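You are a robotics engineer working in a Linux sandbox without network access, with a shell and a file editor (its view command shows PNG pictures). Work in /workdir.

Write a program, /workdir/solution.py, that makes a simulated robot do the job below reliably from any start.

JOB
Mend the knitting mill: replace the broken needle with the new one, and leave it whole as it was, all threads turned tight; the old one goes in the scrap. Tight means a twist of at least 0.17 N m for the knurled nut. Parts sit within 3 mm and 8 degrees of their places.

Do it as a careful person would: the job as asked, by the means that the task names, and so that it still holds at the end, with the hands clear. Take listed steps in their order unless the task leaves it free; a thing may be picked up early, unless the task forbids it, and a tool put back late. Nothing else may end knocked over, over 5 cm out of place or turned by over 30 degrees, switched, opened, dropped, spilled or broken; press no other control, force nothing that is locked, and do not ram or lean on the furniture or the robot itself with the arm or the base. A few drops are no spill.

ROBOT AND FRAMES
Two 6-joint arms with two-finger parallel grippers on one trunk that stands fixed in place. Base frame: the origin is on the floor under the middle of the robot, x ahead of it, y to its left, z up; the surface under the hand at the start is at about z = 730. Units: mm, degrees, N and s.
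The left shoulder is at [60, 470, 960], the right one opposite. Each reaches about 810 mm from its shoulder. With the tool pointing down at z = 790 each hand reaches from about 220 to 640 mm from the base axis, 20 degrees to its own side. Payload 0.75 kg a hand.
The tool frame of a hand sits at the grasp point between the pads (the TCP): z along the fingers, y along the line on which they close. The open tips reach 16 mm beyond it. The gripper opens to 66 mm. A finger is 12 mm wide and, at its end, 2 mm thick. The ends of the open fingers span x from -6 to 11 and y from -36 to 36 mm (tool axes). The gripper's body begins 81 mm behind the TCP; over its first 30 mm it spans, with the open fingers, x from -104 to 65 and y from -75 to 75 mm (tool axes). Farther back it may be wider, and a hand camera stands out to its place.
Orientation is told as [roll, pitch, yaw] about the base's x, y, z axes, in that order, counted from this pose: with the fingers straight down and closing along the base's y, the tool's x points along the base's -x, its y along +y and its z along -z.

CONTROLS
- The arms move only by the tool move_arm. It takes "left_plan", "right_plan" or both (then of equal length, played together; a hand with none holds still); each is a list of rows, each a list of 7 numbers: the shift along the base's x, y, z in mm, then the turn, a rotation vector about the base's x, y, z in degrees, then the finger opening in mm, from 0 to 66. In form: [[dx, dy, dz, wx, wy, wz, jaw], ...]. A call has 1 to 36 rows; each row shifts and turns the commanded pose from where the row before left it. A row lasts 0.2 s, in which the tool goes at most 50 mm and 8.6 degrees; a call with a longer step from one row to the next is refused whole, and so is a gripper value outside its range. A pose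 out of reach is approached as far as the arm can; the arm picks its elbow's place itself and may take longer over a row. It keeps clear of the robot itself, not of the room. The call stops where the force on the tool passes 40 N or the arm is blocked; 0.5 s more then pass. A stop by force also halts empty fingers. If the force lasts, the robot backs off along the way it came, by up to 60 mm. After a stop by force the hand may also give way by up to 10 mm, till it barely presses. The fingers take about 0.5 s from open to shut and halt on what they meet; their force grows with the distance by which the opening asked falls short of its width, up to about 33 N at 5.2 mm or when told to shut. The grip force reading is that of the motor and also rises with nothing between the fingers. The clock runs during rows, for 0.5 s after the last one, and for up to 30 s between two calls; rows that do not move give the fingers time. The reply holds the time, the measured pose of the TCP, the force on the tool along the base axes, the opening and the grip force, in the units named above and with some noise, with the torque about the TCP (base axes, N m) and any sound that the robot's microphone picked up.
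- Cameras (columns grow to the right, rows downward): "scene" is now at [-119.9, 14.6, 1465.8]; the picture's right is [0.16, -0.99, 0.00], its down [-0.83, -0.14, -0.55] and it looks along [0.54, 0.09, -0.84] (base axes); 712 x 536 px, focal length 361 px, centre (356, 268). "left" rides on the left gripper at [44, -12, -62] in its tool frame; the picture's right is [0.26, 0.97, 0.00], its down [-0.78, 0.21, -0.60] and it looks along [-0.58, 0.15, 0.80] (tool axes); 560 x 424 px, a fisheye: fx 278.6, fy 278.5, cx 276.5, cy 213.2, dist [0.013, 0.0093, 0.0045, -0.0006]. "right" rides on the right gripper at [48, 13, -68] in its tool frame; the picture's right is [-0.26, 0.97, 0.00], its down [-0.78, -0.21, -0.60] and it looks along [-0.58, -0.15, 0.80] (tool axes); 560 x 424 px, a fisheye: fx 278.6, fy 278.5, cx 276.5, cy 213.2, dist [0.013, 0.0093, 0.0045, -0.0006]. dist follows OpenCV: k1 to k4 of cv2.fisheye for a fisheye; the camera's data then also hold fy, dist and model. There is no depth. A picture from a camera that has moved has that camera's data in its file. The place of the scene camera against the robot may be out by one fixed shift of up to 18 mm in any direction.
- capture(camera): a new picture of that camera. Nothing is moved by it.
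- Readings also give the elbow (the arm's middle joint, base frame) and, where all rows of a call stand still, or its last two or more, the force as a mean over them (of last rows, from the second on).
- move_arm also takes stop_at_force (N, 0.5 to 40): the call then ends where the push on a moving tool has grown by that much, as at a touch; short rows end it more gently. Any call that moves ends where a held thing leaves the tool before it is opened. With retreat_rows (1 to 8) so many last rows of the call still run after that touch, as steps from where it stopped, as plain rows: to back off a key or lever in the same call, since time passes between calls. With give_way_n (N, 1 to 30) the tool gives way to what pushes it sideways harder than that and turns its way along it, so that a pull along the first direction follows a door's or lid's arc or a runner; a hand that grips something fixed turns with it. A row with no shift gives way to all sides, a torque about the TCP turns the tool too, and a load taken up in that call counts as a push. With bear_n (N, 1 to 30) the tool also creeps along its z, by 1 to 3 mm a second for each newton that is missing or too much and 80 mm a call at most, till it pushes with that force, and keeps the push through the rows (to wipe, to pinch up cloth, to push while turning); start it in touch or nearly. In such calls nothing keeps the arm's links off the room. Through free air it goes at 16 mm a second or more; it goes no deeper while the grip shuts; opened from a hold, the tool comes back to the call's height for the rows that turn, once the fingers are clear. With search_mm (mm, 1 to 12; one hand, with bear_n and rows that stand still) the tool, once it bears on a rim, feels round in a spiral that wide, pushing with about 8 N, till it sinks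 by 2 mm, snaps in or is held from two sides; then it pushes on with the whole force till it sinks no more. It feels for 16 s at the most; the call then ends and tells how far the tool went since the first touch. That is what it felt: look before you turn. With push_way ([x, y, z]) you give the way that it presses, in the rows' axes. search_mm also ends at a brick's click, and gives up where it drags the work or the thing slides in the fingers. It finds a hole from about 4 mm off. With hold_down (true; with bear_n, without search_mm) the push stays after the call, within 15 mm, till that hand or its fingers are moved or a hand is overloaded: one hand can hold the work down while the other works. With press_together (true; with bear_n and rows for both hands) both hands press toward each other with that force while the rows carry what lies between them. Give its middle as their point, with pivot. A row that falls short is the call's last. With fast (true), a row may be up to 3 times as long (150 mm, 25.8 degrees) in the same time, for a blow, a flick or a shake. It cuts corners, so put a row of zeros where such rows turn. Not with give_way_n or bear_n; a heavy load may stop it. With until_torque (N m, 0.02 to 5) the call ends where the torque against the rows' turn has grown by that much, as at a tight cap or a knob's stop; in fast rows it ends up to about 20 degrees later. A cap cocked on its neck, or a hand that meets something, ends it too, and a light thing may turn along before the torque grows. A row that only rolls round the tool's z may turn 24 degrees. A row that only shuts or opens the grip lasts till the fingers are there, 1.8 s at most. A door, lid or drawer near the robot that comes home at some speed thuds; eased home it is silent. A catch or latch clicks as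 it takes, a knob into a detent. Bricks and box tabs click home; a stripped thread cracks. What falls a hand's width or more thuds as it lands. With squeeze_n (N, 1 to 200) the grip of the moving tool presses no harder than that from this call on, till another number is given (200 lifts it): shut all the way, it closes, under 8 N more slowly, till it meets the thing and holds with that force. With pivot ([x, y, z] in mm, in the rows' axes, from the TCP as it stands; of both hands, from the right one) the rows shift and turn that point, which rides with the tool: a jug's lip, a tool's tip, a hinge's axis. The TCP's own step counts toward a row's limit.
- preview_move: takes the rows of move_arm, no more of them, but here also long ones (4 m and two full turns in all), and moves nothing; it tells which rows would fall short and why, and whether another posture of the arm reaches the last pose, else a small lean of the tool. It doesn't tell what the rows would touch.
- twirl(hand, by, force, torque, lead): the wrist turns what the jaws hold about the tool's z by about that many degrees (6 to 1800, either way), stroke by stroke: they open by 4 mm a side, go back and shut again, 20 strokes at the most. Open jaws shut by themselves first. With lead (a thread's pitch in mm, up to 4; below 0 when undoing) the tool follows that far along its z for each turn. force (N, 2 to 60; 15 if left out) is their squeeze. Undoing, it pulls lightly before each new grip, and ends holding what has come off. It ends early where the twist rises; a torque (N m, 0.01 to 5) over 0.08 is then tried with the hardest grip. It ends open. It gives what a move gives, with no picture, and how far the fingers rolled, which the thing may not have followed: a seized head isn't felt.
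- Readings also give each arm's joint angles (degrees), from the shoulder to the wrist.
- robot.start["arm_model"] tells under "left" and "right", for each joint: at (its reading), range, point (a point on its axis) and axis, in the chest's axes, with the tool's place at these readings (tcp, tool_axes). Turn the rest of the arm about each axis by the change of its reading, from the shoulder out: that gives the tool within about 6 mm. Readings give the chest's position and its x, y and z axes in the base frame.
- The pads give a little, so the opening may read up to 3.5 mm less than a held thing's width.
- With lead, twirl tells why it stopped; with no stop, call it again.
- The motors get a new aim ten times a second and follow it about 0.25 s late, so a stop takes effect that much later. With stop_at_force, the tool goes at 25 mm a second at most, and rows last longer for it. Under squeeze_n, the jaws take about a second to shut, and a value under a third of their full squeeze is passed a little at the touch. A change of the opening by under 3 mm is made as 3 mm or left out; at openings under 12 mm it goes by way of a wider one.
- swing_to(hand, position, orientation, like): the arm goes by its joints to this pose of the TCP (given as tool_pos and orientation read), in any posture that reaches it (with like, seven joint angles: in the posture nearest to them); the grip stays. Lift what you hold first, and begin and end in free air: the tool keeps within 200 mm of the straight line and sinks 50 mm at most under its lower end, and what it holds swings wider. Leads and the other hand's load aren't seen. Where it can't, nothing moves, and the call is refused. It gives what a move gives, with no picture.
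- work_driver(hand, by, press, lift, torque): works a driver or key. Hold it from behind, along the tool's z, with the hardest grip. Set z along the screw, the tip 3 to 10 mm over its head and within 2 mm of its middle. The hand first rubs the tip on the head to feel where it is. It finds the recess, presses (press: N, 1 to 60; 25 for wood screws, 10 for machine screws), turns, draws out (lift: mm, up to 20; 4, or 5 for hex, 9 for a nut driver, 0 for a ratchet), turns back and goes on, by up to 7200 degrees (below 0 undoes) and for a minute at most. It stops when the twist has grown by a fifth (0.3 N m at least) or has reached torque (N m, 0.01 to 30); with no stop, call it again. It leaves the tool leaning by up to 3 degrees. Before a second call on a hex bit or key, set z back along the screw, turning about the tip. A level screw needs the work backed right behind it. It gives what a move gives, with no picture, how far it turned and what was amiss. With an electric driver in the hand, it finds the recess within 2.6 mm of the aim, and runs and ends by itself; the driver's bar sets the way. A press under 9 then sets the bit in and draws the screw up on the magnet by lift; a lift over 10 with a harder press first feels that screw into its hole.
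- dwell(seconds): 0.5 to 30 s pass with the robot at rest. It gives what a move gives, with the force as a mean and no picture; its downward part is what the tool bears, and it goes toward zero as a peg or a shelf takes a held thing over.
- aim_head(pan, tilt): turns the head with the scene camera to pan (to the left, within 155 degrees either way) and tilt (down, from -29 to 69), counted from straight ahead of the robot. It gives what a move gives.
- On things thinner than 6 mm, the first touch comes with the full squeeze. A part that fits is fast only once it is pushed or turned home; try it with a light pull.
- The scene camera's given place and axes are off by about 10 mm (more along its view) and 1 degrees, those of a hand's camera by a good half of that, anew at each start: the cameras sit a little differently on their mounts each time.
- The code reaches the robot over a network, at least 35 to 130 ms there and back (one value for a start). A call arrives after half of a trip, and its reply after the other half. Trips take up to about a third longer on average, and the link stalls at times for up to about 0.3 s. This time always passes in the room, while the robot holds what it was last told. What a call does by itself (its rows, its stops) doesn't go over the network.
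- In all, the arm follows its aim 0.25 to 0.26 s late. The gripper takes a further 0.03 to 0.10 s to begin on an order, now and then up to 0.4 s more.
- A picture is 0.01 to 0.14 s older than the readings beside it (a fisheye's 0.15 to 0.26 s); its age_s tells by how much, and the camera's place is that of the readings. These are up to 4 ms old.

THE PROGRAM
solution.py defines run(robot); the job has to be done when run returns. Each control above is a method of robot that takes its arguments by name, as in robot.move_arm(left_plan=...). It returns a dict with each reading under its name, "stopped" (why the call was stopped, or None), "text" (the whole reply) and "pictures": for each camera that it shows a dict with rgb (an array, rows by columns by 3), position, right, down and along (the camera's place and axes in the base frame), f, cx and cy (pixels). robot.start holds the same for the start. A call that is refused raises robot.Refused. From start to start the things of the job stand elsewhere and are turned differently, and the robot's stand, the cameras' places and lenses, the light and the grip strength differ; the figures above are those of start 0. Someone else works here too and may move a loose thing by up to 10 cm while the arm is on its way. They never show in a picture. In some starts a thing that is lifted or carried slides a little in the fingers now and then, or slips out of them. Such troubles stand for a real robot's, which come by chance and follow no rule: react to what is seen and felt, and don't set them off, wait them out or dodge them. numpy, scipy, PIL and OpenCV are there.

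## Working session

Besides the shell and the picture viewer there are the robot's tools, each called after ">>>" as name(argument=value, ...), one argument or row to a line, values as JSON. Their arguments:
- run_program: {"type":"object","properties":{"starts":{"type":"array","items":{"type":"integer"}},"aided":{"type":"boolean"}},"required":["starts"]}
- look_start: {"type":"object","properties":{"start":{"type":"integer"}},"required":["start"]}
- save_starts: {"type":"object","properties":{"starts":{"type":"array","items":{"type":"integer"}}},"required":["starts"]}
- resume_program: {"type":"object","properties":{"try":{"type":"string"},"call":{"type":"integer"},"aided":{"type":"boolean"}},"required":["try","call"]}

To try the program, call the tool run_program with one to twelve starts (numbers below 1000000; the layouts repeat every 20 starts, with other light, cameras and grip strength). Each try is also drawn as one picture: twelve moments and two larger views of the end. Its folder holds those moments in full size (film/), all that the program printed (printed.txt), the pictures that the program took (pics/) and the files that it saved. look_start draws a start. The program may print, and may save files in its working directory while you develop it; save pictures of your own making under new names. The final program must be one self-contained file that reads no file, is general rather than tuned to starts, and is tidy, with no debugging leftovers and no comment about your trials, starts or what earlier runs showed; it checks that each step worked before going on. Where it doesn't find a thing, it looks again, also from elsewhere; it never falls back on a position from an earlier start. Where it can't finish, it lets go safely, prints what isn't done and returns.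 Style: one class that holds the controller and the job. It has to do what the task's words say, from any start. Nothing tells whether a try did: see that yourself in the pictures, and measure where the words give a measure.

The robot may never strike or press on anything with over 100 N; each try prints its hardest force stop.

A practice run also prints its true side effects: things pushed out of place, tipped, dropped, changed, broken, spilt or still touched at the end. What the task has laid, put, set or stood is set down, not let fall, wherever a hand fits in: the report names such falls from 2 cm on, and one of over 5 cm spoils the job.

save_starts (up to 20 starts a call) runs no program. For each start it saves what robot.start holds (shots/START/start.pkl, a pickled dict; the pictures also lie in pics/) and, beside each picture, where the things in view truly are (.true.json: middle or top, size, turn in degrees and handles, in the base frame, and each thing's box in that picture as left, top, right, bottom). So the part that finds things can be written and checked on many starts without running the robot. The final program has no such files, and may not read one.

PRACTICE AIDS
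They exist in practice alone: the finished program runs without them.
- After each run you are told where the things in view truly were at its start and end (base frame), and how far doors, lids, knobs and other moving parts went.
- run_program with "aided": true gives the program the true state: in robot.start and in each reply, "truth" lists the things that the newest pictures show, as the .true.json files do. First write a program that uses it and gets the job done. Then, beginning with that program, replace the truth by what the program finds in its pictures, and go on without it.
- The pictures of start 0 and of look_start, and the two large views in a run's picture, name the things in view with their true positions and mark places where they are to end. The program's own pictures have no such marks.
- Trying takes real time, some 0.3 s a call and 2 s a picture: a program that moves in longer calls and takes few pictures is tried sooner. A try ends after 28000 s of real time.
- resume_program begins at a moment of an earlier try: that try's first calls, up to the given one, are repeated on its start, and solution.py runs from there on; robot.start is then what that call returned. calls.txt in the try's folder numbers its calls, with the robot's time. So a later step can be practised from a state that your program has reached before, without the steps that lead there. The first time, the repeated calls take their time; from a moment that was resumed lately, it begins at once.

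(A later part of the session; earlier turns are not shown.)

```bash
cd /workdir && tail -n +14 runs/022*/notes.txt | cut -c1-220
```

```text
 17   35 == mark survey t 45.5
 19   43 pic 7 right mill True 0.55 0.43 [ 1.8  1.6  0.3  0.3 -0.5 -0.2]
 22   54 steady right [ 2.4 -0.1  1.4  0.2 -0.8  0.1] F [-1.5, 0.2, 27.4] o 0.0 23.9 e [ 0.28  2.78  1.02 -2.98 -2.25 -0.18]
 24   76 pic 8 left mill True 0.72 0.75 [-0.4 -1.4 -0.3 -0.1  0.2  0. ]
 29  101 == mark guide gripped t 71.1
 30  106 draw 0 left [ 0.2  0.2  0.2  0.   0.4 -0.1] F [-1.0, -1.9, -9.9] o 14.8 32.9 e [ 0.03 -2.95 -0.69  0.38  0.36 -0.07]
 31  112 draw 2 left [ 0.1 -0.8  4.5  0.3 -0.1 -0.1] F [-2.8, 1.6, -8.9] o 14.8 33.1 e [ 0.07 -3.4  -0.57  0.6  -0.45 -0.09]
 32  120 draw 4 left [ 1.  -1.6  9.3  0.6 -0.3 -0.7] F [-3.7, 0.9, -11.7] o 14.8 33.2 e [ 0.28 -3.9  -0.98  0.98 -0.43 -0.47]
 33  125 draw 6 left [10.4 -7.  41.4 -1.2 -2.8 -0.6] F [0.2, -2.4, -7.5] o 14.8 33.1 e [ 0.15 -3.32 -0.15  0.35 -0.27  0.07]
 33  125 True
 37  137 pic 9 left mill True 0.88 0.88 [ 0.9  0.9 -0.   0.  -0.  -0.8]
 37  138 pic 9 left guide True 0.57 0.5 [ 0.2 -0.2  0.2  0.1  0.9 -0.9]
 37  138     true yarn guide [407.0, 4.0, 878.0] -95.0 1 [847.0, 910.0]
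 37  139 park guide [330. 220. 730.   0.   0.  24.]
 39  147 pic 10 left guide True 0.69 0.58 [ 3.1  0.1 -3.8 -0.2 -3.3  0.2]
 41  150 down left [ 0.5 -0.4  3.5 -0.1 -0.2  0.2] F [-4.6, 3.9, 3.9] o 14.8 32.8 e [ 0.17 -0.06 -0.64 -0.05 -0.05  0.06]
 42  151 down left [ 0.2  0.3 -1.  -0.2 -0.1  0.1] F [-0.1, -3.0, 9.3] o 14.8 32.9 e [ 0.03  0.24 -0.11  0.25  0.11 -0.5 ]
 43  152 down left [ 2.  -1.3 -0.8 -0.2 -0.5  0. ] F [-7.3, 9.8, 17.0] o 14.8 33.6 e [-0.09  0.75 -0.52  0.21 -0.58 -0.68]
 47  157 pic 11 left guide False 0.19 0.17 [-0. -0. -0.  0.  0.  0.]
 47  157     true yarn guide [295.0, 201.0, 740.0] -65.0 52 [701.0, 778.0]
 47  157 == mark guide parked t 102.2
 49  162 pic 12 left mill True 0.66 0.58 [ 0.5  0.   0.1  0.  -0.  -0.3]
 55  170 == mark nut gripped t 117.4
 60  186 stroke 0 left [  0.5  93.5 113.3  -0.1   0.2 102.3] F [2.4, -1.3, -0.2] o 21.5 33.0 e [-0.2  -2.4  -0.38  0.04 -0.18 -0.42]
 61  190 pull left [-1.2  0.2  0.2  0.3  0.3  0.2] F [1.4, -3.1, -8.0] o 21.5 32.9 e [-0.07 -3.12 -0.69 -0.07  0.66 -0.03]
 62  192     true knurled nut [324.0, 113.0, 831.0] -156.0 0 [821.0, 842.0]
 62  192 == mark stroke 0 t 129.4
 67  207 stroke 1 left [ -1.1  94.4 112.8   0.4   0.1 102.4] F [-2.6, 5.3, 9.0] o 21.1 32.6 e [-0.16 -0.06 -0.68 -0.02 -0.34 -0.26]
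 68  211 pull left [-0.8 -1.   3.2  0.4  0.3 -0.2] F [-0.7, -1.7, -14.6] o 21.1 32.8 e [-0.04 -3.06 -0.36 -0.14 -0.15  0.09]
 69  212     true knurled nut [323.0, 112.0, 835.0] 143.0 1 [824.0, 846.0]
 69  212 == mark stroke 1 t 142.5
 72  227 stroke 2 left [ -0.6  92.4 114.6  -0.1   0.2 102.1] F [-6.8, 7.2, 4.9] o 21.1 33.2 e [ 0.2   0.01 -0.25  0.19 -0.1  -0.43]
 73  229 pull left [ 0.   0.1  0.5  0.1  0.  -0.2] F [1.4, -5.2, -14.5] o 21.1 33.1 e [ 0.05 -3.03 -0.99 -0.04  0.84  0.18]
 74  231     true knurled nut [324.0, 114.0, 833.0] 81.0 0 [823.0, 844.0]
 74  231 == mark stroke 2 t 152.8
 78  245 stroke 3 left [ -0.6  94.3 115.    0.2   0.2 102.4] F [1.5, -1.8, -1.4] o 21.5 33.0 e [ 0.05 -2.42 -0.31  0.19 -0.16 -0.26]
 79  247 pull left [-0.2  0.4  1.8  0.3  0.2  0. ] F [2.3, -5.4, -11.8] o 21.5 32.9 e [ 0.06 -2.99 -0.79  0.02  0.44 -0.22]
 80  249     true knurled nut [324.0, 116.0, 835.0] 20.0 1 [825.0, 846.0]
 80  249 == mark stroke 3 t 164.3
 84  267 stroke 4 left [ -2.1  94.8 115.6   0.1   0.2 101.9] F [3.8, -4.1, -0.8] o 21.1 32.8 e [-0.1  -2.17 -0.42  0.15 -0.02 -0.72]
 85  270 pull left [-0.8 -0.8  1.9  0.3  0.2  0.2] F [5.3, -6.4, -12.2] o 21.1 33.0 e [ 0.   -3.12 -0.56 -0.03  0.4   0.23]
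 86  271     true knurled nut [321.0, 118.0, 836.0] -66.0 1 [826.0, 847.0]
 86  271 == mark stroke 4 t 176.2
 89  283 stroke 5 left [ -0.6  95.9 112.8   0.5  -0.2 102.5] F [-0.9, 1.8, 3.5] o 0.0 24.4 e [ 0.   -0.39 -0.22 -0.1   0.06 -0.08]
```

```bash
cd /workdir && wc -l src/*.py dev/*.py && cat src/a_geo.py src/b_parts.py
```

```text
   246 src/a_geo.py
   114 src/b_parts.py
   165 src/c_vis.py
   225 src/d_core.py
   132 src/e_move.py
   141 src/f_skill.py
    60 src/g_job.py
    42 dev/ba.py
    56 dev/base.py
    10 dev/build.py
     5 dev/ex.py
    23 dev/id2.py
    30 dev/id3.py
    14 dev/id4.py
    11 dev/id5.py
    11 dev/id6.py
    13 dev/ident.py
    16 dev/lay.py
    39 dev/model.py
    22 dev/mont.py
    17 dev/plot.py
     9 dev/s1.py
    40 dev/s2.py
    17 dev/s3.py
     9 dev/t1.py
    16 dev/t10.py
     9 dev/t11.py
    17 dev/t2.py
    32 dev/t3.py
    24 dev/t4.py
    14 dev/t5.py
    12 dev/t6.py
    23 dev/t7.py
    38 dev/tools.py
    11 dev/v.py
   215 dev/vis.py
    72 dev/wrap.py
  1950 total
"""Mend the knitting mill: strip it down to the needles, swap the broken one and build it up again.

Lengths are in mm and angles in degrees. A pose is a 4 x 4 matrix. The shapes of the parts are fitted to the
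edges in the pictures, and a Kalman filter turns these fits into the true poses of the arms and the parts.
"""
from itertools import product
from types import SimpleNamespace as Record

import cv2
import numpy as np
from scipy import ndimage
from scipy.spatial import ConvexHull
from scipy.spatial.transform import Rotation

HANDS = ("left", "right")
TABLE_Z = 730.0
UP = np.array([0.0, 0.0, 1.0])


# Poses

def turn(axis, angle):
    """Pose that turns about the x, y or z axis."""
    i = "xyz".index(axis)
    j, k = (i + 1) % 3, (i + 2) % 3
    T = np.eye(4)
    T[j, j] = T[k, k] = np.cos(np.radians(angle))
    T[k, j] = np.sin(np.radians(angle))
    T[j, k] = -T[k, j]
    return T


def pose(position, rotation=None):
    T = np.eye(4)
    T[:3, 3] = position
    if rotation is not None:
        T[:3, :3] = rotation
    return T


def flat(x, y, z, yaw=0.0):
    return pose((x, y, z)) @ turn("z", yaw)


def heading(T):
    return np.degrees(np.arctan2(T[1, 0], T[0, 0]))


def inv(T):
    return pose(-T[:3, :3].T @ T[:3, 3], T[:3, :3].T)


def put(T, points):
    return np.asarray(points, float) @ T[:3, :3].T + T[:3, 3]


def twist(d):
    """Pose, or stack of poses, from shifts and rotation vectors."""
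    d = np.asarray(d, float)
    T = np.tile(np.eye(4), (*d.shape[:-1], 1, 1))
    T[..., :3, 3] = d[..., :3]
    T[..., :3, :3] = Rotation.from_rotvec(d[..., 3:], degrees=True).as_matrix()
    return T


def untwist(T):
    return np.r_[T[:3, 3], Rotation.from_matrix(T[:3, :3]).as_rotvec(degrees=True)]


def gap(A, B):
    """Shift and turn, in the base's axes, that lead from pose A to pose B."""
    return untwist(pose(B[:3, 3] - A[:3, 3], B[:3, :3] @ A[:3, :3].T))


def moved(T, d):
    """Pose T shifted and turned by d in the base's axes."""
    return pose(T[:3, 3] + d[:3], twist(d)[:3, :3] @ T[:3, :3])


def raised(T, height):
    return pose((0, 0, height)) @ T


def norm(v):
    return np.linalg.norm(v, axis=-1)


def unit(v):
    return v / np.maximum(norm(v), 1e-9)[..., None]


# Arms: joints are waist, shoulder, elbow, forearm roll, wrist pitch and wrist roll

SHOULDER = {"left": np.array([60.0, 470.0, 960.0]), "right": np.array([60.0, -470.0, 960.0])}
UPPER_ARM, FOREARM, WRIST, CRANK = 305.94, 300.0, 199.7, 11.31
JOINT_LOW = np.array([-170, -60, 24, -150, 8, -170])
JOINT_HIGH = np.array([170, 66, 150, 150, 122, 170])
STIFFNESS = np.array([0.75, 2.1, 1.8, 0.175, 0.65, 0.175])  # N m a degree
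DOWN = turn("y", 180)


def partner(hand):
    return HANDS[hand == "left"]


def bearing(hand, point):
    return np.degrees(np.arctan2(*(point - SHOULDER[hand])[1::-1]))


def forward(hand, q):
    T = pose(SHOULDER[hand]) @ turn("z", q[0]) @ turn("y", q[1] + CRANK) @ pose((0, 0, UPPER_ARM))
    T = T @ turn("y", q[2] - CRANK) @ pose((0, 0, FOREARM))
    return T @ turn("z", q[3]) @ turn("y", q[4]) @ turn("z", q[5]) @ pose((0, 0, WRIST))


def inverse(hand, T):
    """Joint angles for a pose of the tool; the arm is stretched towards one that is too far."""
    w = T[:3, 3] - WRIST * T[:3, 2] - SHOULDER[hand]
    bend = np.arccos(np.clip((w @ w - UPPER_ARM ** 2 - FOREARM ** 2) / (2 * UPPER_ARM * FOREARM), -1, 1))
    lean = np.arctan2(norm(w[:2]), w[2]) - np.arctan2(FOREARM * np.sin(bend), UPPER_ARM + FOREARM * np.cos(bend))
    waist, lean, bend = np.degrees([np.arctan2(w[1], w[0]), lean, bend])
    R = inv(turn("z", waist) @ turn("y", lean + bend)) @ T
    wrist = np.degrees([np.arctan2(R[1, 2], R[0, 2]), np.arccos(np.clip(R[2, 2], -1, 1)), np.arctan2(R[2, 1], -R[2, 0])])
    return np.r_[waist, lean - CRANK, bend + CRANK, wrist]


def lags(q):
    """How far weight and friction keep each joint behind its aim, when it turns backwards and when forwards."""
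    load = np.sin(np.radians([q[1] + CRANK, q[1] + q[2]])).sum()
    return np.array([[-0.13, -0.6 - 1.28 * load, -0.68, -0.08, -0.2, -0.2], [0.13, 0.35 - 0.38 * load, 0.08, 0.08, 0.07, 0.2]])


def leeway(q):
    """Degrees to the nearest joint limit."""
    return min((q - JOINT_LOW).min(), (JOINT_HIGH - q).min())


def jacobian(hand, q, point):
    """Motion of a point of the tool, and turn of the tool, for one degree of each joint."""
    T = forward(hand, q) @ pose(point)
    return np.array([gap(T, forward(hand, q + d) @ pose(point)) for d in 0.01 * np.eye(6)]).T / 0.01


# Shapes: lists of convex solids and upright tubes

GREEN, PINK, PURPLE, TEAL, CREAM, WHITE, ORANGE, BLACK, WOOD, RED, STEEL, FINGER = range(12)


def hull(colour, corners, edges=None):
    """Convex solid; edges lists the corner pairs that show in pictures, all of them by default."""
    V = np.asarray(corners, float)
    planes = ConvexHull(V).equations
    planes = planes[np.unique(planes.round(5), axis=0, return_index=True)[1]]
    if edges is None:
        on = np.abs(V @ planes[:, :3].T + planes[:, 3]) < 1e-3
        edges = [(i, j) for i in range(len(V)) for j in range(i) if (on[i] & on[j]).sum() >= 2]
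    centre = (V.min(0) + V.max(0)) / 2
    return Record(colour=colour, planes=planes, corners=V, lines=V[np.array(edges, int).reshape(-1, 2)],
                  centre=centre, radius=norm(V - centre).max())


def prism(colour, outline, z0, z1, T=np.eye(4), edges=None):
    return hull(colour, put(T, [(x, y, z) for z in (z0, z1) for x, y in outline]), edges)


def box(colour, x0, x1, half_width, z0, z1, T=np.eye(4), edges=None):
    return prism(colour, [(x0, -half_width), (x1, -half_width), (x1, half_width), (x0, half_width)], z0, z1, T, edges)


def tube(colour, x, y, r0, r1, z0, z1, shows=True):
    a = np.linspace(0, 2 * np.pi, 97 if r1 > 30 else 33)
    rims = np.array([np.c_[x + r * np.cos(a), y + r * np.sin(a), 0 * a + z] for r in (r0, r1) if r for z in (z0, z1)])
    lines = np.stack([rims[:, :-1], rims[:, 1:]], 2).reshape(-1, 2, 3)
    return Record(colour=colour, planes=None, r0=r0, r1=r1, z0=z0, z1=z1, corners=lines[::2, 0],
                  lines=lines if shows else lines[:0], centre=np.array([x, y, (z0 + z1) / 2]),
                  radius=np.hypot(r1, (z1 - z0) / 2))


def along(lines, counts):
    """Points spread over line segments, about so many on each, and their tangents."""
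    ends = np.cumsum(counts)
    at = np.arange(0.5, ends[-1])
    i = np.searchsorted(ends, at)
    span = lines[i, 1] - lines[i, 0]
    return lines[i, 1] - span * ((ends[i] - at) / counts[i])[:, None], unit(span)


def skin(solids):
    """Points along the edges of the solids."""
    lines = np.concatenate([s.lines for s in solids])
    return np.concatenate([along(lines, norm(lines[:, 1] - lines[:, 0]) / 4)[0]] + [s.corners for s in solids])


def distance(solids, points, least):
    """About how far the nearest of the points is from the solids, if under least; below zero inside."""
    for s in solids:
        P = points[norm(points - s.centre) - s.radius < least]
        if not len(P):
            continue
        if s.planes is not None:
            least = min(least, (P @ s.planes[:, :3].T + s.planes[:, 3]).max(1).min())
        else:
            r = norm(P[:, :2] - s.centre[:2])
            least = min(least, np.max([r - s.r1, (s.r0 or -99) - r, s.z0 - P[:, 2], P[:, 2] - s.z1], 0).min())
    return least


def strike(s, origin, rays):
    """Distance and normal where rays meet a solid."""
    with np.errstate(all="ignore"):
        if s.planes is not None:
            slope = rays @ s.planes[:, :3].T
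            t = -(s.planes[:, :3] @ origin + s.planes[:, 3]) / slope
            entries = np.where(slope < 0, t, -np.inf)
            enter, leave = entries.max(1), np.where(slope > 0, t, np.inf).min(1)
            return np.where((0 < enter) & (enter < leave), enter, np.inf), s.planes[entries.argmax(1), :3]
        q = origin - s.centre * [1, 1, 0]
        a, b, c = norm(rays[:, :2]) ** 2, rays[:, :2] @ q[:2], q[:2] @ q[:2]
        t = np.c_[(-b - np.sqrt(b * b - a * (c - s.r1 ** 2))) / a, (-b + np.sqrt(b * b - a * (c - s.r0 ** 2))) / a,
                  (s.z0 - q[2]) / rays[:, 2], (s.z1 - q[2]) / rays[:, 2]]
        P = q + t[..., None] * rays[:, None]
        r, z = norm(P[..., :2]), P[..., 2]
        t = np.where((t > 0) & (r > s.r0 - 1e-4) & (r < s.r1 + 1e-4) & (z > s.z0 - 1e-4) & (z < s.z1 + 1e-4), t, np.inf)
        i, k = np.arange(len(rays)), t.argmin(1)
        normal = np.where((k < 2)[:, None], unit(P[i, k] * [1, 1, 0]), UP) * np.array([1, -1, -1, 1])[k, None]
        return t[i, k], normal


def cast(scene, rays):
    """Depth, colour, normal and scene index of what the rays meet; a scene lists solids with their pose."""
    depth, colour = np.full(len(rays), np.inf), np.full(len(rays), GREEN)
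    normal, owner = np.zeros((len(rays), 3)), np.full(len(rays), len(scene))
    for index, (solids, T) in enumerate(scene):
        origin, local = inv(T)[:3, 3], rays @ T[:3, :3]
        for s in solids:
            v = s.centre - origin
            beyond = v @ v - s.radius ** 2
            i = np.flatnonzero(local @ v > (np.sqrt(beyond) if beyond > 0 else -np.inf))
            if len(i):
                t, n = strike(s, origin, local[i])
                nearer = t < depth[i]
                i = i[nearer]
                depth[i], colour[i], normal[i], owner[i] = t[nearer], s.colour, n[nearer] @ T[:3, :3].T, index
    return depth, colour, normal, owner


def needle_shape(colour):
    """Origin at the foot of the shank, x towards the butt."""
    solids = [box(colour, -4, 4, 2.5, 0, 52.4), box(colour, -4, -0.7, 2.5, 52.4, 72), box(colour, 4, 12, 2.5, 26, 32)]
    return solids + ([box(colour, -0.7, 3.7, 2.5, 64, 72)] if colour == WHITE else [])


def mill_shape(empty_slot=None):
    """Origin on the table under the middle of the ring, x towards the yarn guide."""
    solids = [tube(PURPLE, 0, 0, 63, 80, 9, 84), tube(CREAM, 0, 0, 33, 57, 10, 76, False),
              box(PURPLE, 87.3, 109, 10.6, 58, 84)]
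    for side in (-1, 1):
        solids += [box(PURPLE, 75, 106, 13, 64, 84, turn("z", 90 * side)), tube(STEEL, 0, 94 * side, 0, 3, 84, 99, False)]
    return solids + [hull(WHITE, put(slot_pose(k), s.corners)) for k in range(12) if k != empty_slot
                     for s in needle_shape(WHITE)]


def ring_shape():
    lugs = [box(PINK, 75, 106, 13, 0, 6, turn("z", a)) for a in (90, 270)]
    tabs = [box(PINK, 71.5, 76.6, 13.5, 6, 28, turn("z", a)) for a in (40, 220)]
    return [tube(PINK, 0, 0, 56.3, 80, 0, 6)] + lugs + tabs


def nut_shape():
    return [tube(BLACK, 0, 0, 0, 11.5, 11.5, 19.5), tube(BLACK, 0, 0, 0, 7.5, 0, 11.5)]


def guide_shape():
    return [box(TEAL, -7.5, 7.5, 7.5, 0, 62), box(TEAL, -34, -7.5, 5.7, 47, 54), tube(TEAL, -34, 0, 3, 6.9, 47, 54)]


def rounded(half_length, half_width, radius):
    corner = [(half_length - radius + radius * np.cos(a), half_width - radius + radius * np.sin(a))
              for a in np.radians([0, 30, 60, 90])]
    return [(sx * x, sy * y) for sx, sy in ((1, 1), (-1, 1), (-1, -1), (1, -1)) for x, y in corner[::sx * sy]]


def plate(colour, outline, z0, z1):
    n = len(outline)
    return prism(colour, outline, z0, z1, edges=[(k + i, k + (i + 1) % n) for k in (0, n) for i in range(n)])


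def stand_shape():
    return [plate(WOOD, rounded(35, 25, 6), 0, 8), box(WOOD, -10, 10, 8.5, 8, 28)]


def tray_shape():
    return [plate(RED, rounded(62, 41, 8), 0, 22)]


def finger_shape(opening):
    solids = []
    for side in (-1, 1):
        blade = [(8.4, 0, 16), (8.4, 1.84, 16), (-1.45, -0.08, 15.8), (-26.9, 7.06, -54), (18.4, 6.28, -38),
                 (18.9, 26, -38), (-23.9, 22, -54), (-0.95, 2.84, 14.8)]
        knuckle = [(x, y, z) for y in (6.5, 27.5) for x, z in
                   ((19.8, -38), (24.8, -43), (26.3, -50), (25.3, -56), (19.8, -60), (-27.2, -58), (-27.2, -53))]
        root = [(x, y, z) for x in (-18, 20) for y in (7, 28) for z in (-95, -58)]
        for corners, edges in ((blade, [(0, 2), (2, 3), (1, 5), (0, 4)]), (knuckle, []), (root, [])):
            solids.append(hull(FINGER, (np.array(corners) + [0, opening / 2, 0]) * [1, side, 1], edges))
    return solids


def palm_shape():
    return [box(FINGER, -24, 30, 75, -122, -81), box(FINGER, -32, 36, 36, -215, -81),
            box(FINGER, -106, -24, 23, -136, -94), box(FINGER, 26, 66, 26, -92, -60)]


def slot_pose(k):
    return turn("z", 30 * k) @ pose((50, 0, 50))


HOME = {"ring": pose((0, 0, 84)), "left nut": pose((0, 94, 90)), "right nut": pose((0, -94, 90)),
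        "guide": pose((97.8, 0, 64))}
IN_STAND = pose((0, 0, 8))


PLATFORM = [box(FINGER, -200, 185, 600, 760, 836)]


def grasp(point, yaw, lean):
    """Pose of a tool that points down at a point, leaning back from the direction yaw."""
    return flat(*point, yaw) @ turn("y", -lean) @ DOWN


def make_things():
    """Each thing with its shape, its ways to rest on the table and the turn after which it looks the same.

    A part also has its grasps, its width between the fingers and the depth to which it sits in its seat.
    """
    def thing(shape, rests=(np.eye(4),), period=360, **part):
        return Record(shape=shape, rests=rests, period=period, parent=None, T=None, **part)

    things = {"mill": thing(mill_shape()), "stand": thing(stand_shape()), "tray": thing(tray_shape(), period=180)}
    things["guide"] = thing(guide_shape(), width=15, opening=28, depth=20,
                            grasps=[grasp((0, 0, 54), 0, lean) for lean in range(0, 50, 8)])
    things["ring"] = thing(ring_shape(), period=180, width=5, opening=13, depth=38,
                           grasps=[turn("z", tab) @ grasp((74, 0, 28), yaw, lean)
                                   for tab in (220, 40) for yaw in (90, -90) for lean in range(0, 50, 8)])
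    for name in ("left nut", "right nut"):
        things[name] = thing(nut_shape(), period=30, width=22, opening=34, depth=9,
                             grasps=[grasp((0, 0, 22), yaw, 0) for yaw in range(-90, 91, 30)])
    for name, colour in (("old needle", ORANGE), ("new needle", WHITE)):
        things[name] = thing(needle_shape(colour), [pose((0, 0, 2.5)) @ turn("x", a) for a in (90, -90)],
                             width=5, opening=13, depth=30,
                             grasps=[grasp((0, 0, 58), yaw, lean) for yaw in (0, 180) for lean in range(0, 60, 8)])
    return things


CELL = 5.0
GRID = [np.arange(190, 661, CELL), np.arange(-560, 561, CELL)]
FIT_NOISE = np.array([0.15, 0.15, 0.15, 0.1, 0.1, 0.1])
GOOD_FIT, SURE_FIT = 0.45, 0.6
```

```bash
cd /workdir && cat src/c_vis.py src/d_core.py
```

```text
# Pictures

def tones(rgb):
    """Brightness, redness and blueness, all logarithmic."""
    x = np.log(np.asarray(rgb, np.float32) + 20)
    return np.stack([x.mean(-1), x[..., 0] - x[..., 1], x[..., 2] - x[..., 1]], -1)


TABLE_RGB = np.array([75, 104, 86])
TONE = tones([TABLE_RGB, (190, 125, 150), (90, 35, 85), (45, 125, 125), (160, 155, 135), (205, 202, 195),
              (190, 135, 45), (55, 55, 57), (190, 150, 90), (130, 45, 40), (150, 150, 150), (58, 57, 57)])
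SPREAD = np.float32([(.6, .13, .11), (.45, .14, .12), (.6, .25, .25), (.5, .25, .13), (.55, .09, .11), (.45, .09, .1),
                     (.5, .17, .3), (.5, .09, .09), (.45, .13, .2), (.5, .25, .17), (.7, .09, .09), (.55, .09, .09)])


def likeness(tone, colour):
    return np.exp(-0.5 * (((tone - TONE[colour]) / SPREAD[colour]) ** 2).sum(-1))


def project(lens, P):
    if "dist" in lens:
        r = np.maximum(norm(P[..., :2]), 1e-6)
        a = np.arctan2(r, P[..., 2])
        scale = a * np.polyval([*lens["dist"][::-1], 1], a * a) / r
    else:
        scale = 1 / np.maximum(P[..., 2], 1e-6)
    return P[..., :2] * scale[..., None] * [lens["f"], lens.get("fy", lens["f"])] + [lens["cx"], lens["cy"]]


def rays_through(lens, pixels):
    xy = (pixels - [lens["cx"], lens["cy"]]) / [lens["f"], lens.get("fy", lens["f"])]
    if "dist" not in lens:
        return unit(np.c_[xy, np.ones(len(xy))])
    a = r = norm(xy)
    for _ in range(5):
        a = r / np.polyval([*lens["dist"][::-1], 1], a * a)
    return np.c_[unit(xy) * np.sin(a)[:, None], np.cos(a)]


def in_view(shot, P):
    size = np.array(shot.rgb.shape[1::-1])
    off = np.abs(project(shot.lens, P) - size / 2)
    return (P[..., 2] > 5) & (off < size / 2 - 5).all(-1) & (norm(off) < (300 if "dist" in shot.lens else np.inf))


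def sample(image, pixels):
    return cv2.remap(image, np.float32(pixels), None, cv2.INTER_LINEAR, borderMode=cv2.BORDER_REPLICATE)


def colour_map(shot, colour, blur):
    """How well each pixel matches a colour, compared with the colour that suits it best."""
    if shot.likeness is None:
        tone = tones(cv2.GaussianBlur(shot.rgb, (0, 0), 0.8))
        every = np.array([likeness(tone, c) for c in range(len(TONE))])
        shot.likeness = every / (every.max(0) + 0.05)
    return cv2.GaussianBlur(shot.likeness[colour], (0, 0), blur)


def outline(shot, own, T, others, spacing=4.0):
    """Samples of the visible edges of a thing at pose T: its points, their pixels, normals and side colours."""
    lens, eye, lines = shot.lens, inv(T)[:3, 3], []
    for solids, inner in own:
        for s in solids:
            lines.append(put(inner, s.lines))
            if s.planes is None and len(s.lines):
                v = (put(inv(inner), eye) - s.centre)[:2]
                a = np.arctan2(v[1], v[0]) + np.array([-1, 1]) * np.arccos(min(1, s.r1 / norm(v)))
                sides = s.centre[:2] + s.r1 * np.c_[np.cos(a), np.sin(a)]
                lines.append(put(inner, [[(*xy, s.z0), (*xy, s.z1)] for xy in sides]))
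    lines = np.concatenate(lines)
    P, tangent = along(lines, norm(lines[:, 1] - lines[:, 0]) / norm(lines.mean(1) - eye) * lens["f"] / spacing)
    C = put(T, P)
    far, pixels = norm(C), project(lens, C)
    tangent = project(lens, put(T, P + 0.2 * tangent)) - pixels
    keep = in_view(shot, C) & (norm(tangent) * far / lens["f"] > 0.05)
    P, far, pixels, normal = P[keep], far[keep], pixels[keep], unit(tangent[keep])[:, ::-1] * [-1, 1]
    probes = pixels + np.array([-1.3, -0.08, 0.08, 1.3])[:, None, None] * normal
    scene = [(solids, T @ inner) for solids, inner in own] + others
    depth, colour, facing, owner = [x.reshape(4, len(P), *x.shape[1:])
                                    for x in cast(scene, rays_through(lens, probes.reshape(-1, 2)))]
    slack = 0.6 + 0.004 * far
    seen = ((np.abs(depth[1:3] - far) < slack) & (owner[1:3] < len(own))).any(0) & (depth[1:3].min(0) > far - slack)
    seen &= (colour[0] == colour[1]) & (colour[2] == colour[3])
    seen &= (colour[1] != colour[2]) | ((facing[1] * facing[2]).sum(1) < 0.7)
    seen &= ~np.isin(colour[1:3], (BLACK, FINGER)).all(0)
    return Record(points=P[seen], pixels=pixels[seen], normal=normal[seen], a=colour[1, seen], b=colour[2, seen])


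def match(shot, edge, reach):
    """Offset along each sample's normal to the likeliest edge in the picture, and a weight for it."""
    t = np.arange(-reach - 2, reach + 2.01, 0.5)
    line = edge.pixels[:, None] + t[:, None] * edge.normal[:, None]
    profile = np.mean([sample(shot.rgb, line + k * edge.normal[:, None, ::-1] * [1, -1]) for k in (-1.2, 0, 1.2)], 0)
    tone, a, b = tones(profile), edge.a[:, None], edge.b[:, None]
    before, after = tone[:, :-8], tone[:, 8:]
    slope = norm(profile[:, 6:-2] + profile[:, 5:-3] - profile[:, 3:-5] - profile[:, 2:-6])
    like = np.maximum(likeness(before, a), 0.15 * (a == GREEN)) * np.maximum(likeness(after, b), 0.15 * (b == GREEN))
    right_way = (a == b) | (((after - before) * (TONE[b] - TONE[a]) * [1, 6, 6]).sum(-1) > 0)
    peak = slope >= ndimage.maximum_filter1d(slope, 3, mode="constant", cval=np.inf)
    score = peak * right_way * np.sqrt(like) * slope ** 2 / (slope ** 2 + 45 ** 2)
    t, i = t[4:-4], np.arange(len(line))
    k = (score * np.exp(-0.5 * (t / reach) ** 2)).argmax(1).clip(1, len(t) - 2)
    lo, mid, hi = slope[i, k - 1], slope[i, k], slope[i, k + 1]
    offset = t[k] + 0.5 * np.clip(0.5 * (lo - hi) / np.minimum(lo - 2 * mid + hi, -1e-6), -1, 1)
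    return offset, np.clip(2.5 * score[i, k], 0, 1) * (score[i, k] > 0.05) * np.where(edge.a == edge.b, 0.4, 1)


def refine(shot, own, T, others, prior, cov, reaches=(7, 4, 2.5, 2.5)):
    """Fit a thing's pose to the edges; share tells what part of its outline the picture confirms."""
    stiff = np.linalg.inv(cov)
    for reach in reaches:
        edge = outline(shot, own, T, others, 4.0 if reach > 3 else 3.0)
        border = edge.a != edge.b
        if border.sum() < 8:
            return Record(T=T, share=0.0, score=0.0)
        offset, weight = match(shot, edge, reach)
        goal = edge.pixels + offset[:, None] * edge.normal
        for scale in (0.6, 0.4, 0.3, 0.3):
            pixels = project(shot.lens, put(T, edge.points))
            J = np.array([((project(shot.lens, put(T @ D, edge.points)) - pixels) * edge.normal).sum(1)
                          for D in twist(1e-3 * np.eye(6))]).T / 1e-3
            rest = ((goal - pixels) * edge.normal).sum(1)
            w = weight / (1 + (rest / (scale * reach)) ** 2) ** 2 / (0.4 * reach) ** 2
            info, pull = J.T @ (J * w[:, None]), J.T @ (w * rest)
            step = np.linalg.solve(info + stiff, pull - stiff @ untwist(inv(prior) @ T))
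            T = T @ twist(step)
    good = (weight > 0.2) & (np.abs(rest) < 1)
    return Record(T=T, share=good[border].mean(), score=rate(shot, edge, T[None], 1.5)[0], info=info,
                  pull=pull - info @ step)


def rate(shot, edge, poses, width):
    """How well the colours on both sides of the edge samples agree with each of the poses; rare colours count more."""
    i = np.flatnonzero(edge.a != edge.b)
    pair = np.minimum(edge.a[i], edge.b[i]) * len(TONE) + np.maximum(edge.a[i], edge.b[i])
    i = i[np.argsort(pair, kind="stable")]
    ends = np.cumsum(np.bincount(pair)[np.sort(pair)] ** -0.5)
    i = i[np.searchsorted(ends, np.linspace(0, ends[-1], min(2 * len(i), 180)))]
    a, b, score = edge.a[i], edge.b[i], np.zeros(len(poses))
    pixels = project(shot.lens, edge.points[i] @ poses[:, :3, :3].transpose(0, 2, 1) + poses[:, None, :3, 3])
    for colour in set(a) | set(b):
        if (colour, width) not in shot.maps:
            shot.maps[colour, width] = colour_map(shot, colour, 0.6 * width)
        image, k = shot.maps[colour, width], (a == colour) | (b == colour)
        side = np.where(a[k] == colour, -width, width)[:, None] * edge.normal[i[k]]
        contrast = sample(image, pixels[:, k] + side) - sample(image, pixels[:, k] - side)
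        score += contrast.sum(1) * (0.4 if colour == GREEN else 1)
    return score / len(i)


def search(shot, own, T, others, cov, rng):
    """Narrow a cloud of poses round T down to the one whose outline suits the colours best."""
    edge = outline(shot, own, T, others)
    if (edge.a != edge.b).sum() < 8:
        return T
    cloud = rng.multivariate_normal(np.zeros(6), cov, 2500)
    best = T
    for width in (5, 4, 3, 2, 2):
        order = np.argsort(-rate(shot, edge, T @ twist(cloud), width))
        best, elite = T @ twist(cloud[order[0]]), cloud[order[:25]]
        scatter = rng.multivariate_normal(np.zeros(6), 0.6 * np.cov(elite.T) + 0.01 * cov, 700)
        cloud = np.r_[elite, elite[rng.integers(0, 10, 700)] + scatter]
    return best


class Trouble(Exception):
    """A step didn't work out."""


class Mender:
    """The controller and the job."""

    def __init__(self, robot):
        self.robot, self.reply = robot, robot.start
        self.rng = np.random.default_rng(0)
        self.arms = {hand: Record(command=self.read(hand), offset=np.zeros(6), way=np.zeros(6), jaw=66.0,
                                  lags=np.zeros((2, 6)), adrift=True) for hand in HANDS}
        self.eyes = {hand: inv(self.read(hand)) @ self.given(robot.start["pictures"][hand]) for hand in HANDS}
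        self.eyes["scene"] = np.eye(4)
        self.gains = {camera: np.ones(3) for camera in self.eyes}
        self.things = make_things()
        self.slot = self.latest = self.table = None
        keys = [("arm", hand) for hand in HANDS] + [("eye", camera) for camera in self.eyes]
        keys += [("thing", name) for name in self.things]
        self.block = {key: slice(6 * i, 6 * i + 6) for i, key in enumerate(keys)}
        self.cov = np.zeros((6 * len(keys),) * 2)
        for hand in HANDS:
            self.doubt("arm", hand, [1.5, 1.5, 1.5, 2.5, 2, 2])
            self.doubt("eye", hand, [4, 4, 9, 0.5, 0.5, 0.5])
        self.doubt("eye", "scene", [12, 12, 20, 1, 1, 1])

    # What is known

    @staticmethod
    def given(picture):
        U, _, V = np.linalg.svd(np.c_[picture["right"], picture["down"], picture["along"]])
        return pose(picture["position"], U @ V)

    def read(self, hand):
        turned = Rotation.from_euler("xyz", self.reply[hand + "_orientation"], degrees=True).as_matrix()
        return pose(self.reply[hand + "_tool_pos"], turned) @ DOWN

    def joints(self, hand):
        return inverse(hand, self.read(hand))

    def opening(self, hand):
        return self.reply[hand + "_opening"]

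    def where(self, name):
        """True pose of a hand's tool or of a thing."""
        if name in HANDS:
            return forward(name, self.joints(name) + self.arms[name].offset)
        thing = self.things[name]
        return self.where(thing.parent) @ thing.T if thing.parent else thing.T

    def known(self, name):
        return name in (None, *HANDS) or self.things[name].T is not None and self.known(self.things[name].parent)

    def parts_on(self, parent):
        return [name for name, thing in self.things.items() if thing.parent == parent and thing.T is not None]

    def doubt(self, kind, name, sigma):
        block = self.block[kind, name]
        self.cov[block, block] += np.diag(np.square(sigma))

    def settle(self, name, parent, T, sigma):
        """Note where a thing is now, on the table (no parent), in a hand or on another thing."""
        thing, block = self.things[name], self.block["thing", name]
        thing.parent, thing.T = parent, T
        self.cov[block], self.cov[:, block] = 0, 0
        self.doubt("thing", name, sigma)

    def loosen(self, name, shift, yaw):
        """Allow for a thing having slid on the table."""
        axes, block = np.kron(np.eye(2), self.things[name].T[:3, :3]), self.block["thing", name]
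        self.cov[block, block] += axes.T @ np.diag(np.square([shift, shift, 0, 0, 0, yaw])) @ axes

    def nudge(self, key, d):
        kind, name = key
        if kind == "arm":
            self.arms[name].offset = self.arms[name].offset + d
        elif kind == "eye":
            self.eyes[name] = self.eyes[name] @ twist(d)
        else:
            self.things[name].T = self.things[name].T @ twist(d)

    def viewpoint(self, shot):
        return (self.where(shot.camera) if shot.camera in HANDS else shot.given) @ self.eyes[shot.camera]

    def seen_from(self, shot, name):
        return inv(self.viewpoint(shot)) @ self.where(name)

    def sensitivity(self, shot, name):
        """Change of a thing's pose in a picture with each of the unknowns."""
        keys, link = {("eye", shot.camera), ("arm", shot.camera)}, name
        while link:
            keys.add(("arm" if link in HANDS else "thing", link))
            link = None if link in HANDS else self.things[link].parent
        back, J = inv(self.seen_from(shot, name)), np.zeros((6, len(self.cov)))
        for key in sorted(keys & set(self.block)):
            for k, d in enumerate(0.01 * np.eye(6)):
                self.nudge(key, d)
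                J[:, self.block[key].start + k] = untwist(back @ self.seen_from(shot, name)) / 0.01
                self.nudge(key, -d)
        return J

    def expected(self, shot, name):
        J = self.sensitivity(shot, name)
        return self.seen_from(shot, name), J @ self.cov @ J.T + np.diag(FIT_NOISE ** 2)

    def fuse(self, shot, name, fit):
        """Iterated Kalman update with a fitted pose."""
        soften = np.linalg.inv(np.eye(6) + fit.info * FIT_NOISE ** 2)
        info, pull, done = soften @ fit.info, soften @ fit.pull, np.zeros(len(self.cov))
        for _ in range(3):
            J = self.sensitivity(shot, name)
            gain = self.cov @ J.T @ np.linalg.inv(np.eye(6) + info @ J @ self.cov @ J.T)
            total = gain @ (pull - info @ (untwist(inv(fit.T) @ self.seen_from(shot, name)) - J @ done))
            for key, block in self.block.items():
                if total[block].any():
                    self.nudge(key, total[block] - done[block])
            done = total
        self.cov -= gain @ info @ J @ self.cov
        self.cov = (self.cov + self.cov.T) / 2

    # Seeing

    def capture(self, camera):
        return self.develop(camera, self.robot.capture(camera=camera)["pictures"][camera])

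    def develop(self, camera, picture):
        """Balance a picture's colours on the green table."""
        shot = Record(camera=camera, lens=picture, given=self.given(picture), rgb=np.float32(picture["rgb"]),
                      likeness=None, maps={})
        C = put(inv(self.viewpoint(shot)), np.mgrid[280:600:8, -300:400:8, TABLE_Z:TABLE_Z + 1].reshape(3, -1).T)
        C = C[in_view(shot, C)]
        C = C[cast(self.split(shot, None)[1], unit(C))[1] == GREEN]
        if len(C) > 150:
            rgb = sample(cv2.blur(shot.rgb, (5, 5)), project(picture, C)[None])[0]
            green = -tones(rgb)[:, 1:].sum(1)
            self.gains[camera] = TABLE_RGB / np.median(rgb[green >= np.percentile(green, 80) - 0.15], 0).clip(5)
        shot.rgb = shot.rgb * np.float32(self.gains[camera])
        return shot

    def split(self, shot, name):
        """The shapes that move with a thing, in its frame, and all other shapes, in the camera's frame."""
        back = inv(self.viewpoint(shot))
        shapes = {hand: finger_shape(self.opening(hand)) for hand in HANDS}
        shapes.update({n: thing.shape for n, thing in self.things.items()})
        own = [(shapes.pop(name), np.eye(4))] if name else []
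        if name in self.things:
            own += [(shapes.pop(part), self.things[part].T) for part in self.parts_on(name)]
        return own, [(shape, back @ self.where(n)) for n, shape in shapes.items() if self.known(n)]

    def measure(self, shot, name, T, cov):
        """Best fit of a thing near the pose T in the camera's frame."""
        own, others = self.split(shot, name)
        fit = refine(shot, own, T, others, T, cov)
        corners = np.concatenate([s.corners[::3] for s in own[0][0]])
        jitter = T @ twist(self.rng.multivariate_normal(np.zeros(6), cov, 12))
        spread = np.mean([norm(project(shot.lens, put(D, corners)) - project(shot.lens, put(T, corners))) for D in jitter])
        if spread > 3 and fit.share < 0.8:
            other = refine(shot, own, search(shot, own, T, others, cov, self.rng), others, T, cov)
            fit = max(fit, other, key=lambda f: f.score)
        return fit

    def sight(self, shot, name):
        """Find a thing near where it is thought to be, and learn from that."""
        T, cov = self.expected(shot, name)
        fit = self.measure(shot, name, T, cov)
        jump = untwist(inv(T) @ fit.T)
        if name in self.things and (fit.share < SURE_FIT or jump @ np.linalg.solve(cov, jump) > 30):
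            before = self.cov.copy()
            if self.things[name].parent:
                self.doubt("thing", name, [3, 0.3, 3, 1, 6, 1])
            else:
                self.loosen(name, 12, 6)
            wider = self.measure(shot, name, *self.expected(shot, name))
            if wider.share > GOOD_FIT and (wider.share > fit.share + 0.1 or jump @ np.linalg.solve(cov, jump) > 30):
                fit = wider
            else:
                self.cov = before
        if fit.share < GOOD_FIT:
            return False
        self.fuse(shot, name, fit)
        return True

    def spot(self, shot, name):
        """Find a thing anywhere on the table, in any way that it can rest."""
        thing, eye = self.things[name], self.viewpoint(shot)
        own, others = self.split(shot, name)
        colour = PINK if name == "mill" and "ring" in self.parts_on(name) else thing.shape[0].colour
        marks = np.concatenate([put(T, s.corners) for shape, T in own for s in shape if s.colour == colour])
        middle, size = (marks.min(0) + marks.max(0)) / 2, np.ptp(marks, axis=0)
        rests = [pose(-put(rest, middle) * [1, 1, 0]) @ rest for rest in thing.rests]
        plane = np.moveaxis(np.mgrid[170:680:3.0, -520:560:3.0, 0:1], 0, -1)[:, :, 0]
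        C = put(inv(eye), plane + UP * (TABLE_Z + put(rests[-1], middle)[2]))
        image = sample(colour_map(shot, colour, 0.5), project(shot.lens, C)) * in_view(shot, C)
        width = np.median(size) / 9 + 1
        blob = np.subtract(*[ndimage.gaussian_filter(image, k * width, mode="constant") for k in (1, 2.5)])
        peaks = np.argwhere((blob == ndimage.maximum_filter(blob, int(3 * width))) & (blob > 0.03))

        def sweep(place, span, keep):
            """Fits for the best few of all rests and headings round a place on the table."""
            shifts = twist(np.mgrid[-span:span:11j, -span:span:11j, 0:1, 0:1, 0:1, -12:12:5j].reshape(6, -1).T)
            guesses = []
            for rest in rests:
                for yaw in range(0, thing.period, 30):
                    edge = outline(shot, own, place @ turn("z", yaw) @ rest, others)
                    if (edge.a != edge.b).sum() >= 8:
                        cloud = place @ turn("z", yaw) @ shifts @ rest
                        score = rate(shot, edge, cloud, 2)
                        guesses.append((score.max(), cloud[score.argmax()], rest))
            return [(self.measure(shot, name, T, np.diag([4, 4, 4, 2, 2, 5]) ** 2), rest)
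                    for _, T, rest in sorted(guesses, key=lambda g: -g[0])[:keep]]

        fits = [f for i, j in sorted(peaks, key=lambda p: -blob[tuple(p)])[:3]
                for f in sweep(inv(eye) @ raised(pose(plane[i, j]), TABLE_Z), 8 + size.max() / 6, 1)]
        if not fits:
            return False
        fit, rest = max(fits, key=lambda f: f[0].score)
        fit, rest = max(fits + sweep(fit.T @ inv(rest), 4, 3), key=lambda f: f[0].score)
        if fit.share < GOOD_FIT:
            return False
        place = eye @ fit.T @ inv(rest)
        self.settle(name, None, flat(*place[:2, 3], TABLE_Z, heading(place)) @ rest, np.zeros(6))
        self.loosen(name, 30, 20)
        self.fuse(shot, name, fit)
        return True
```

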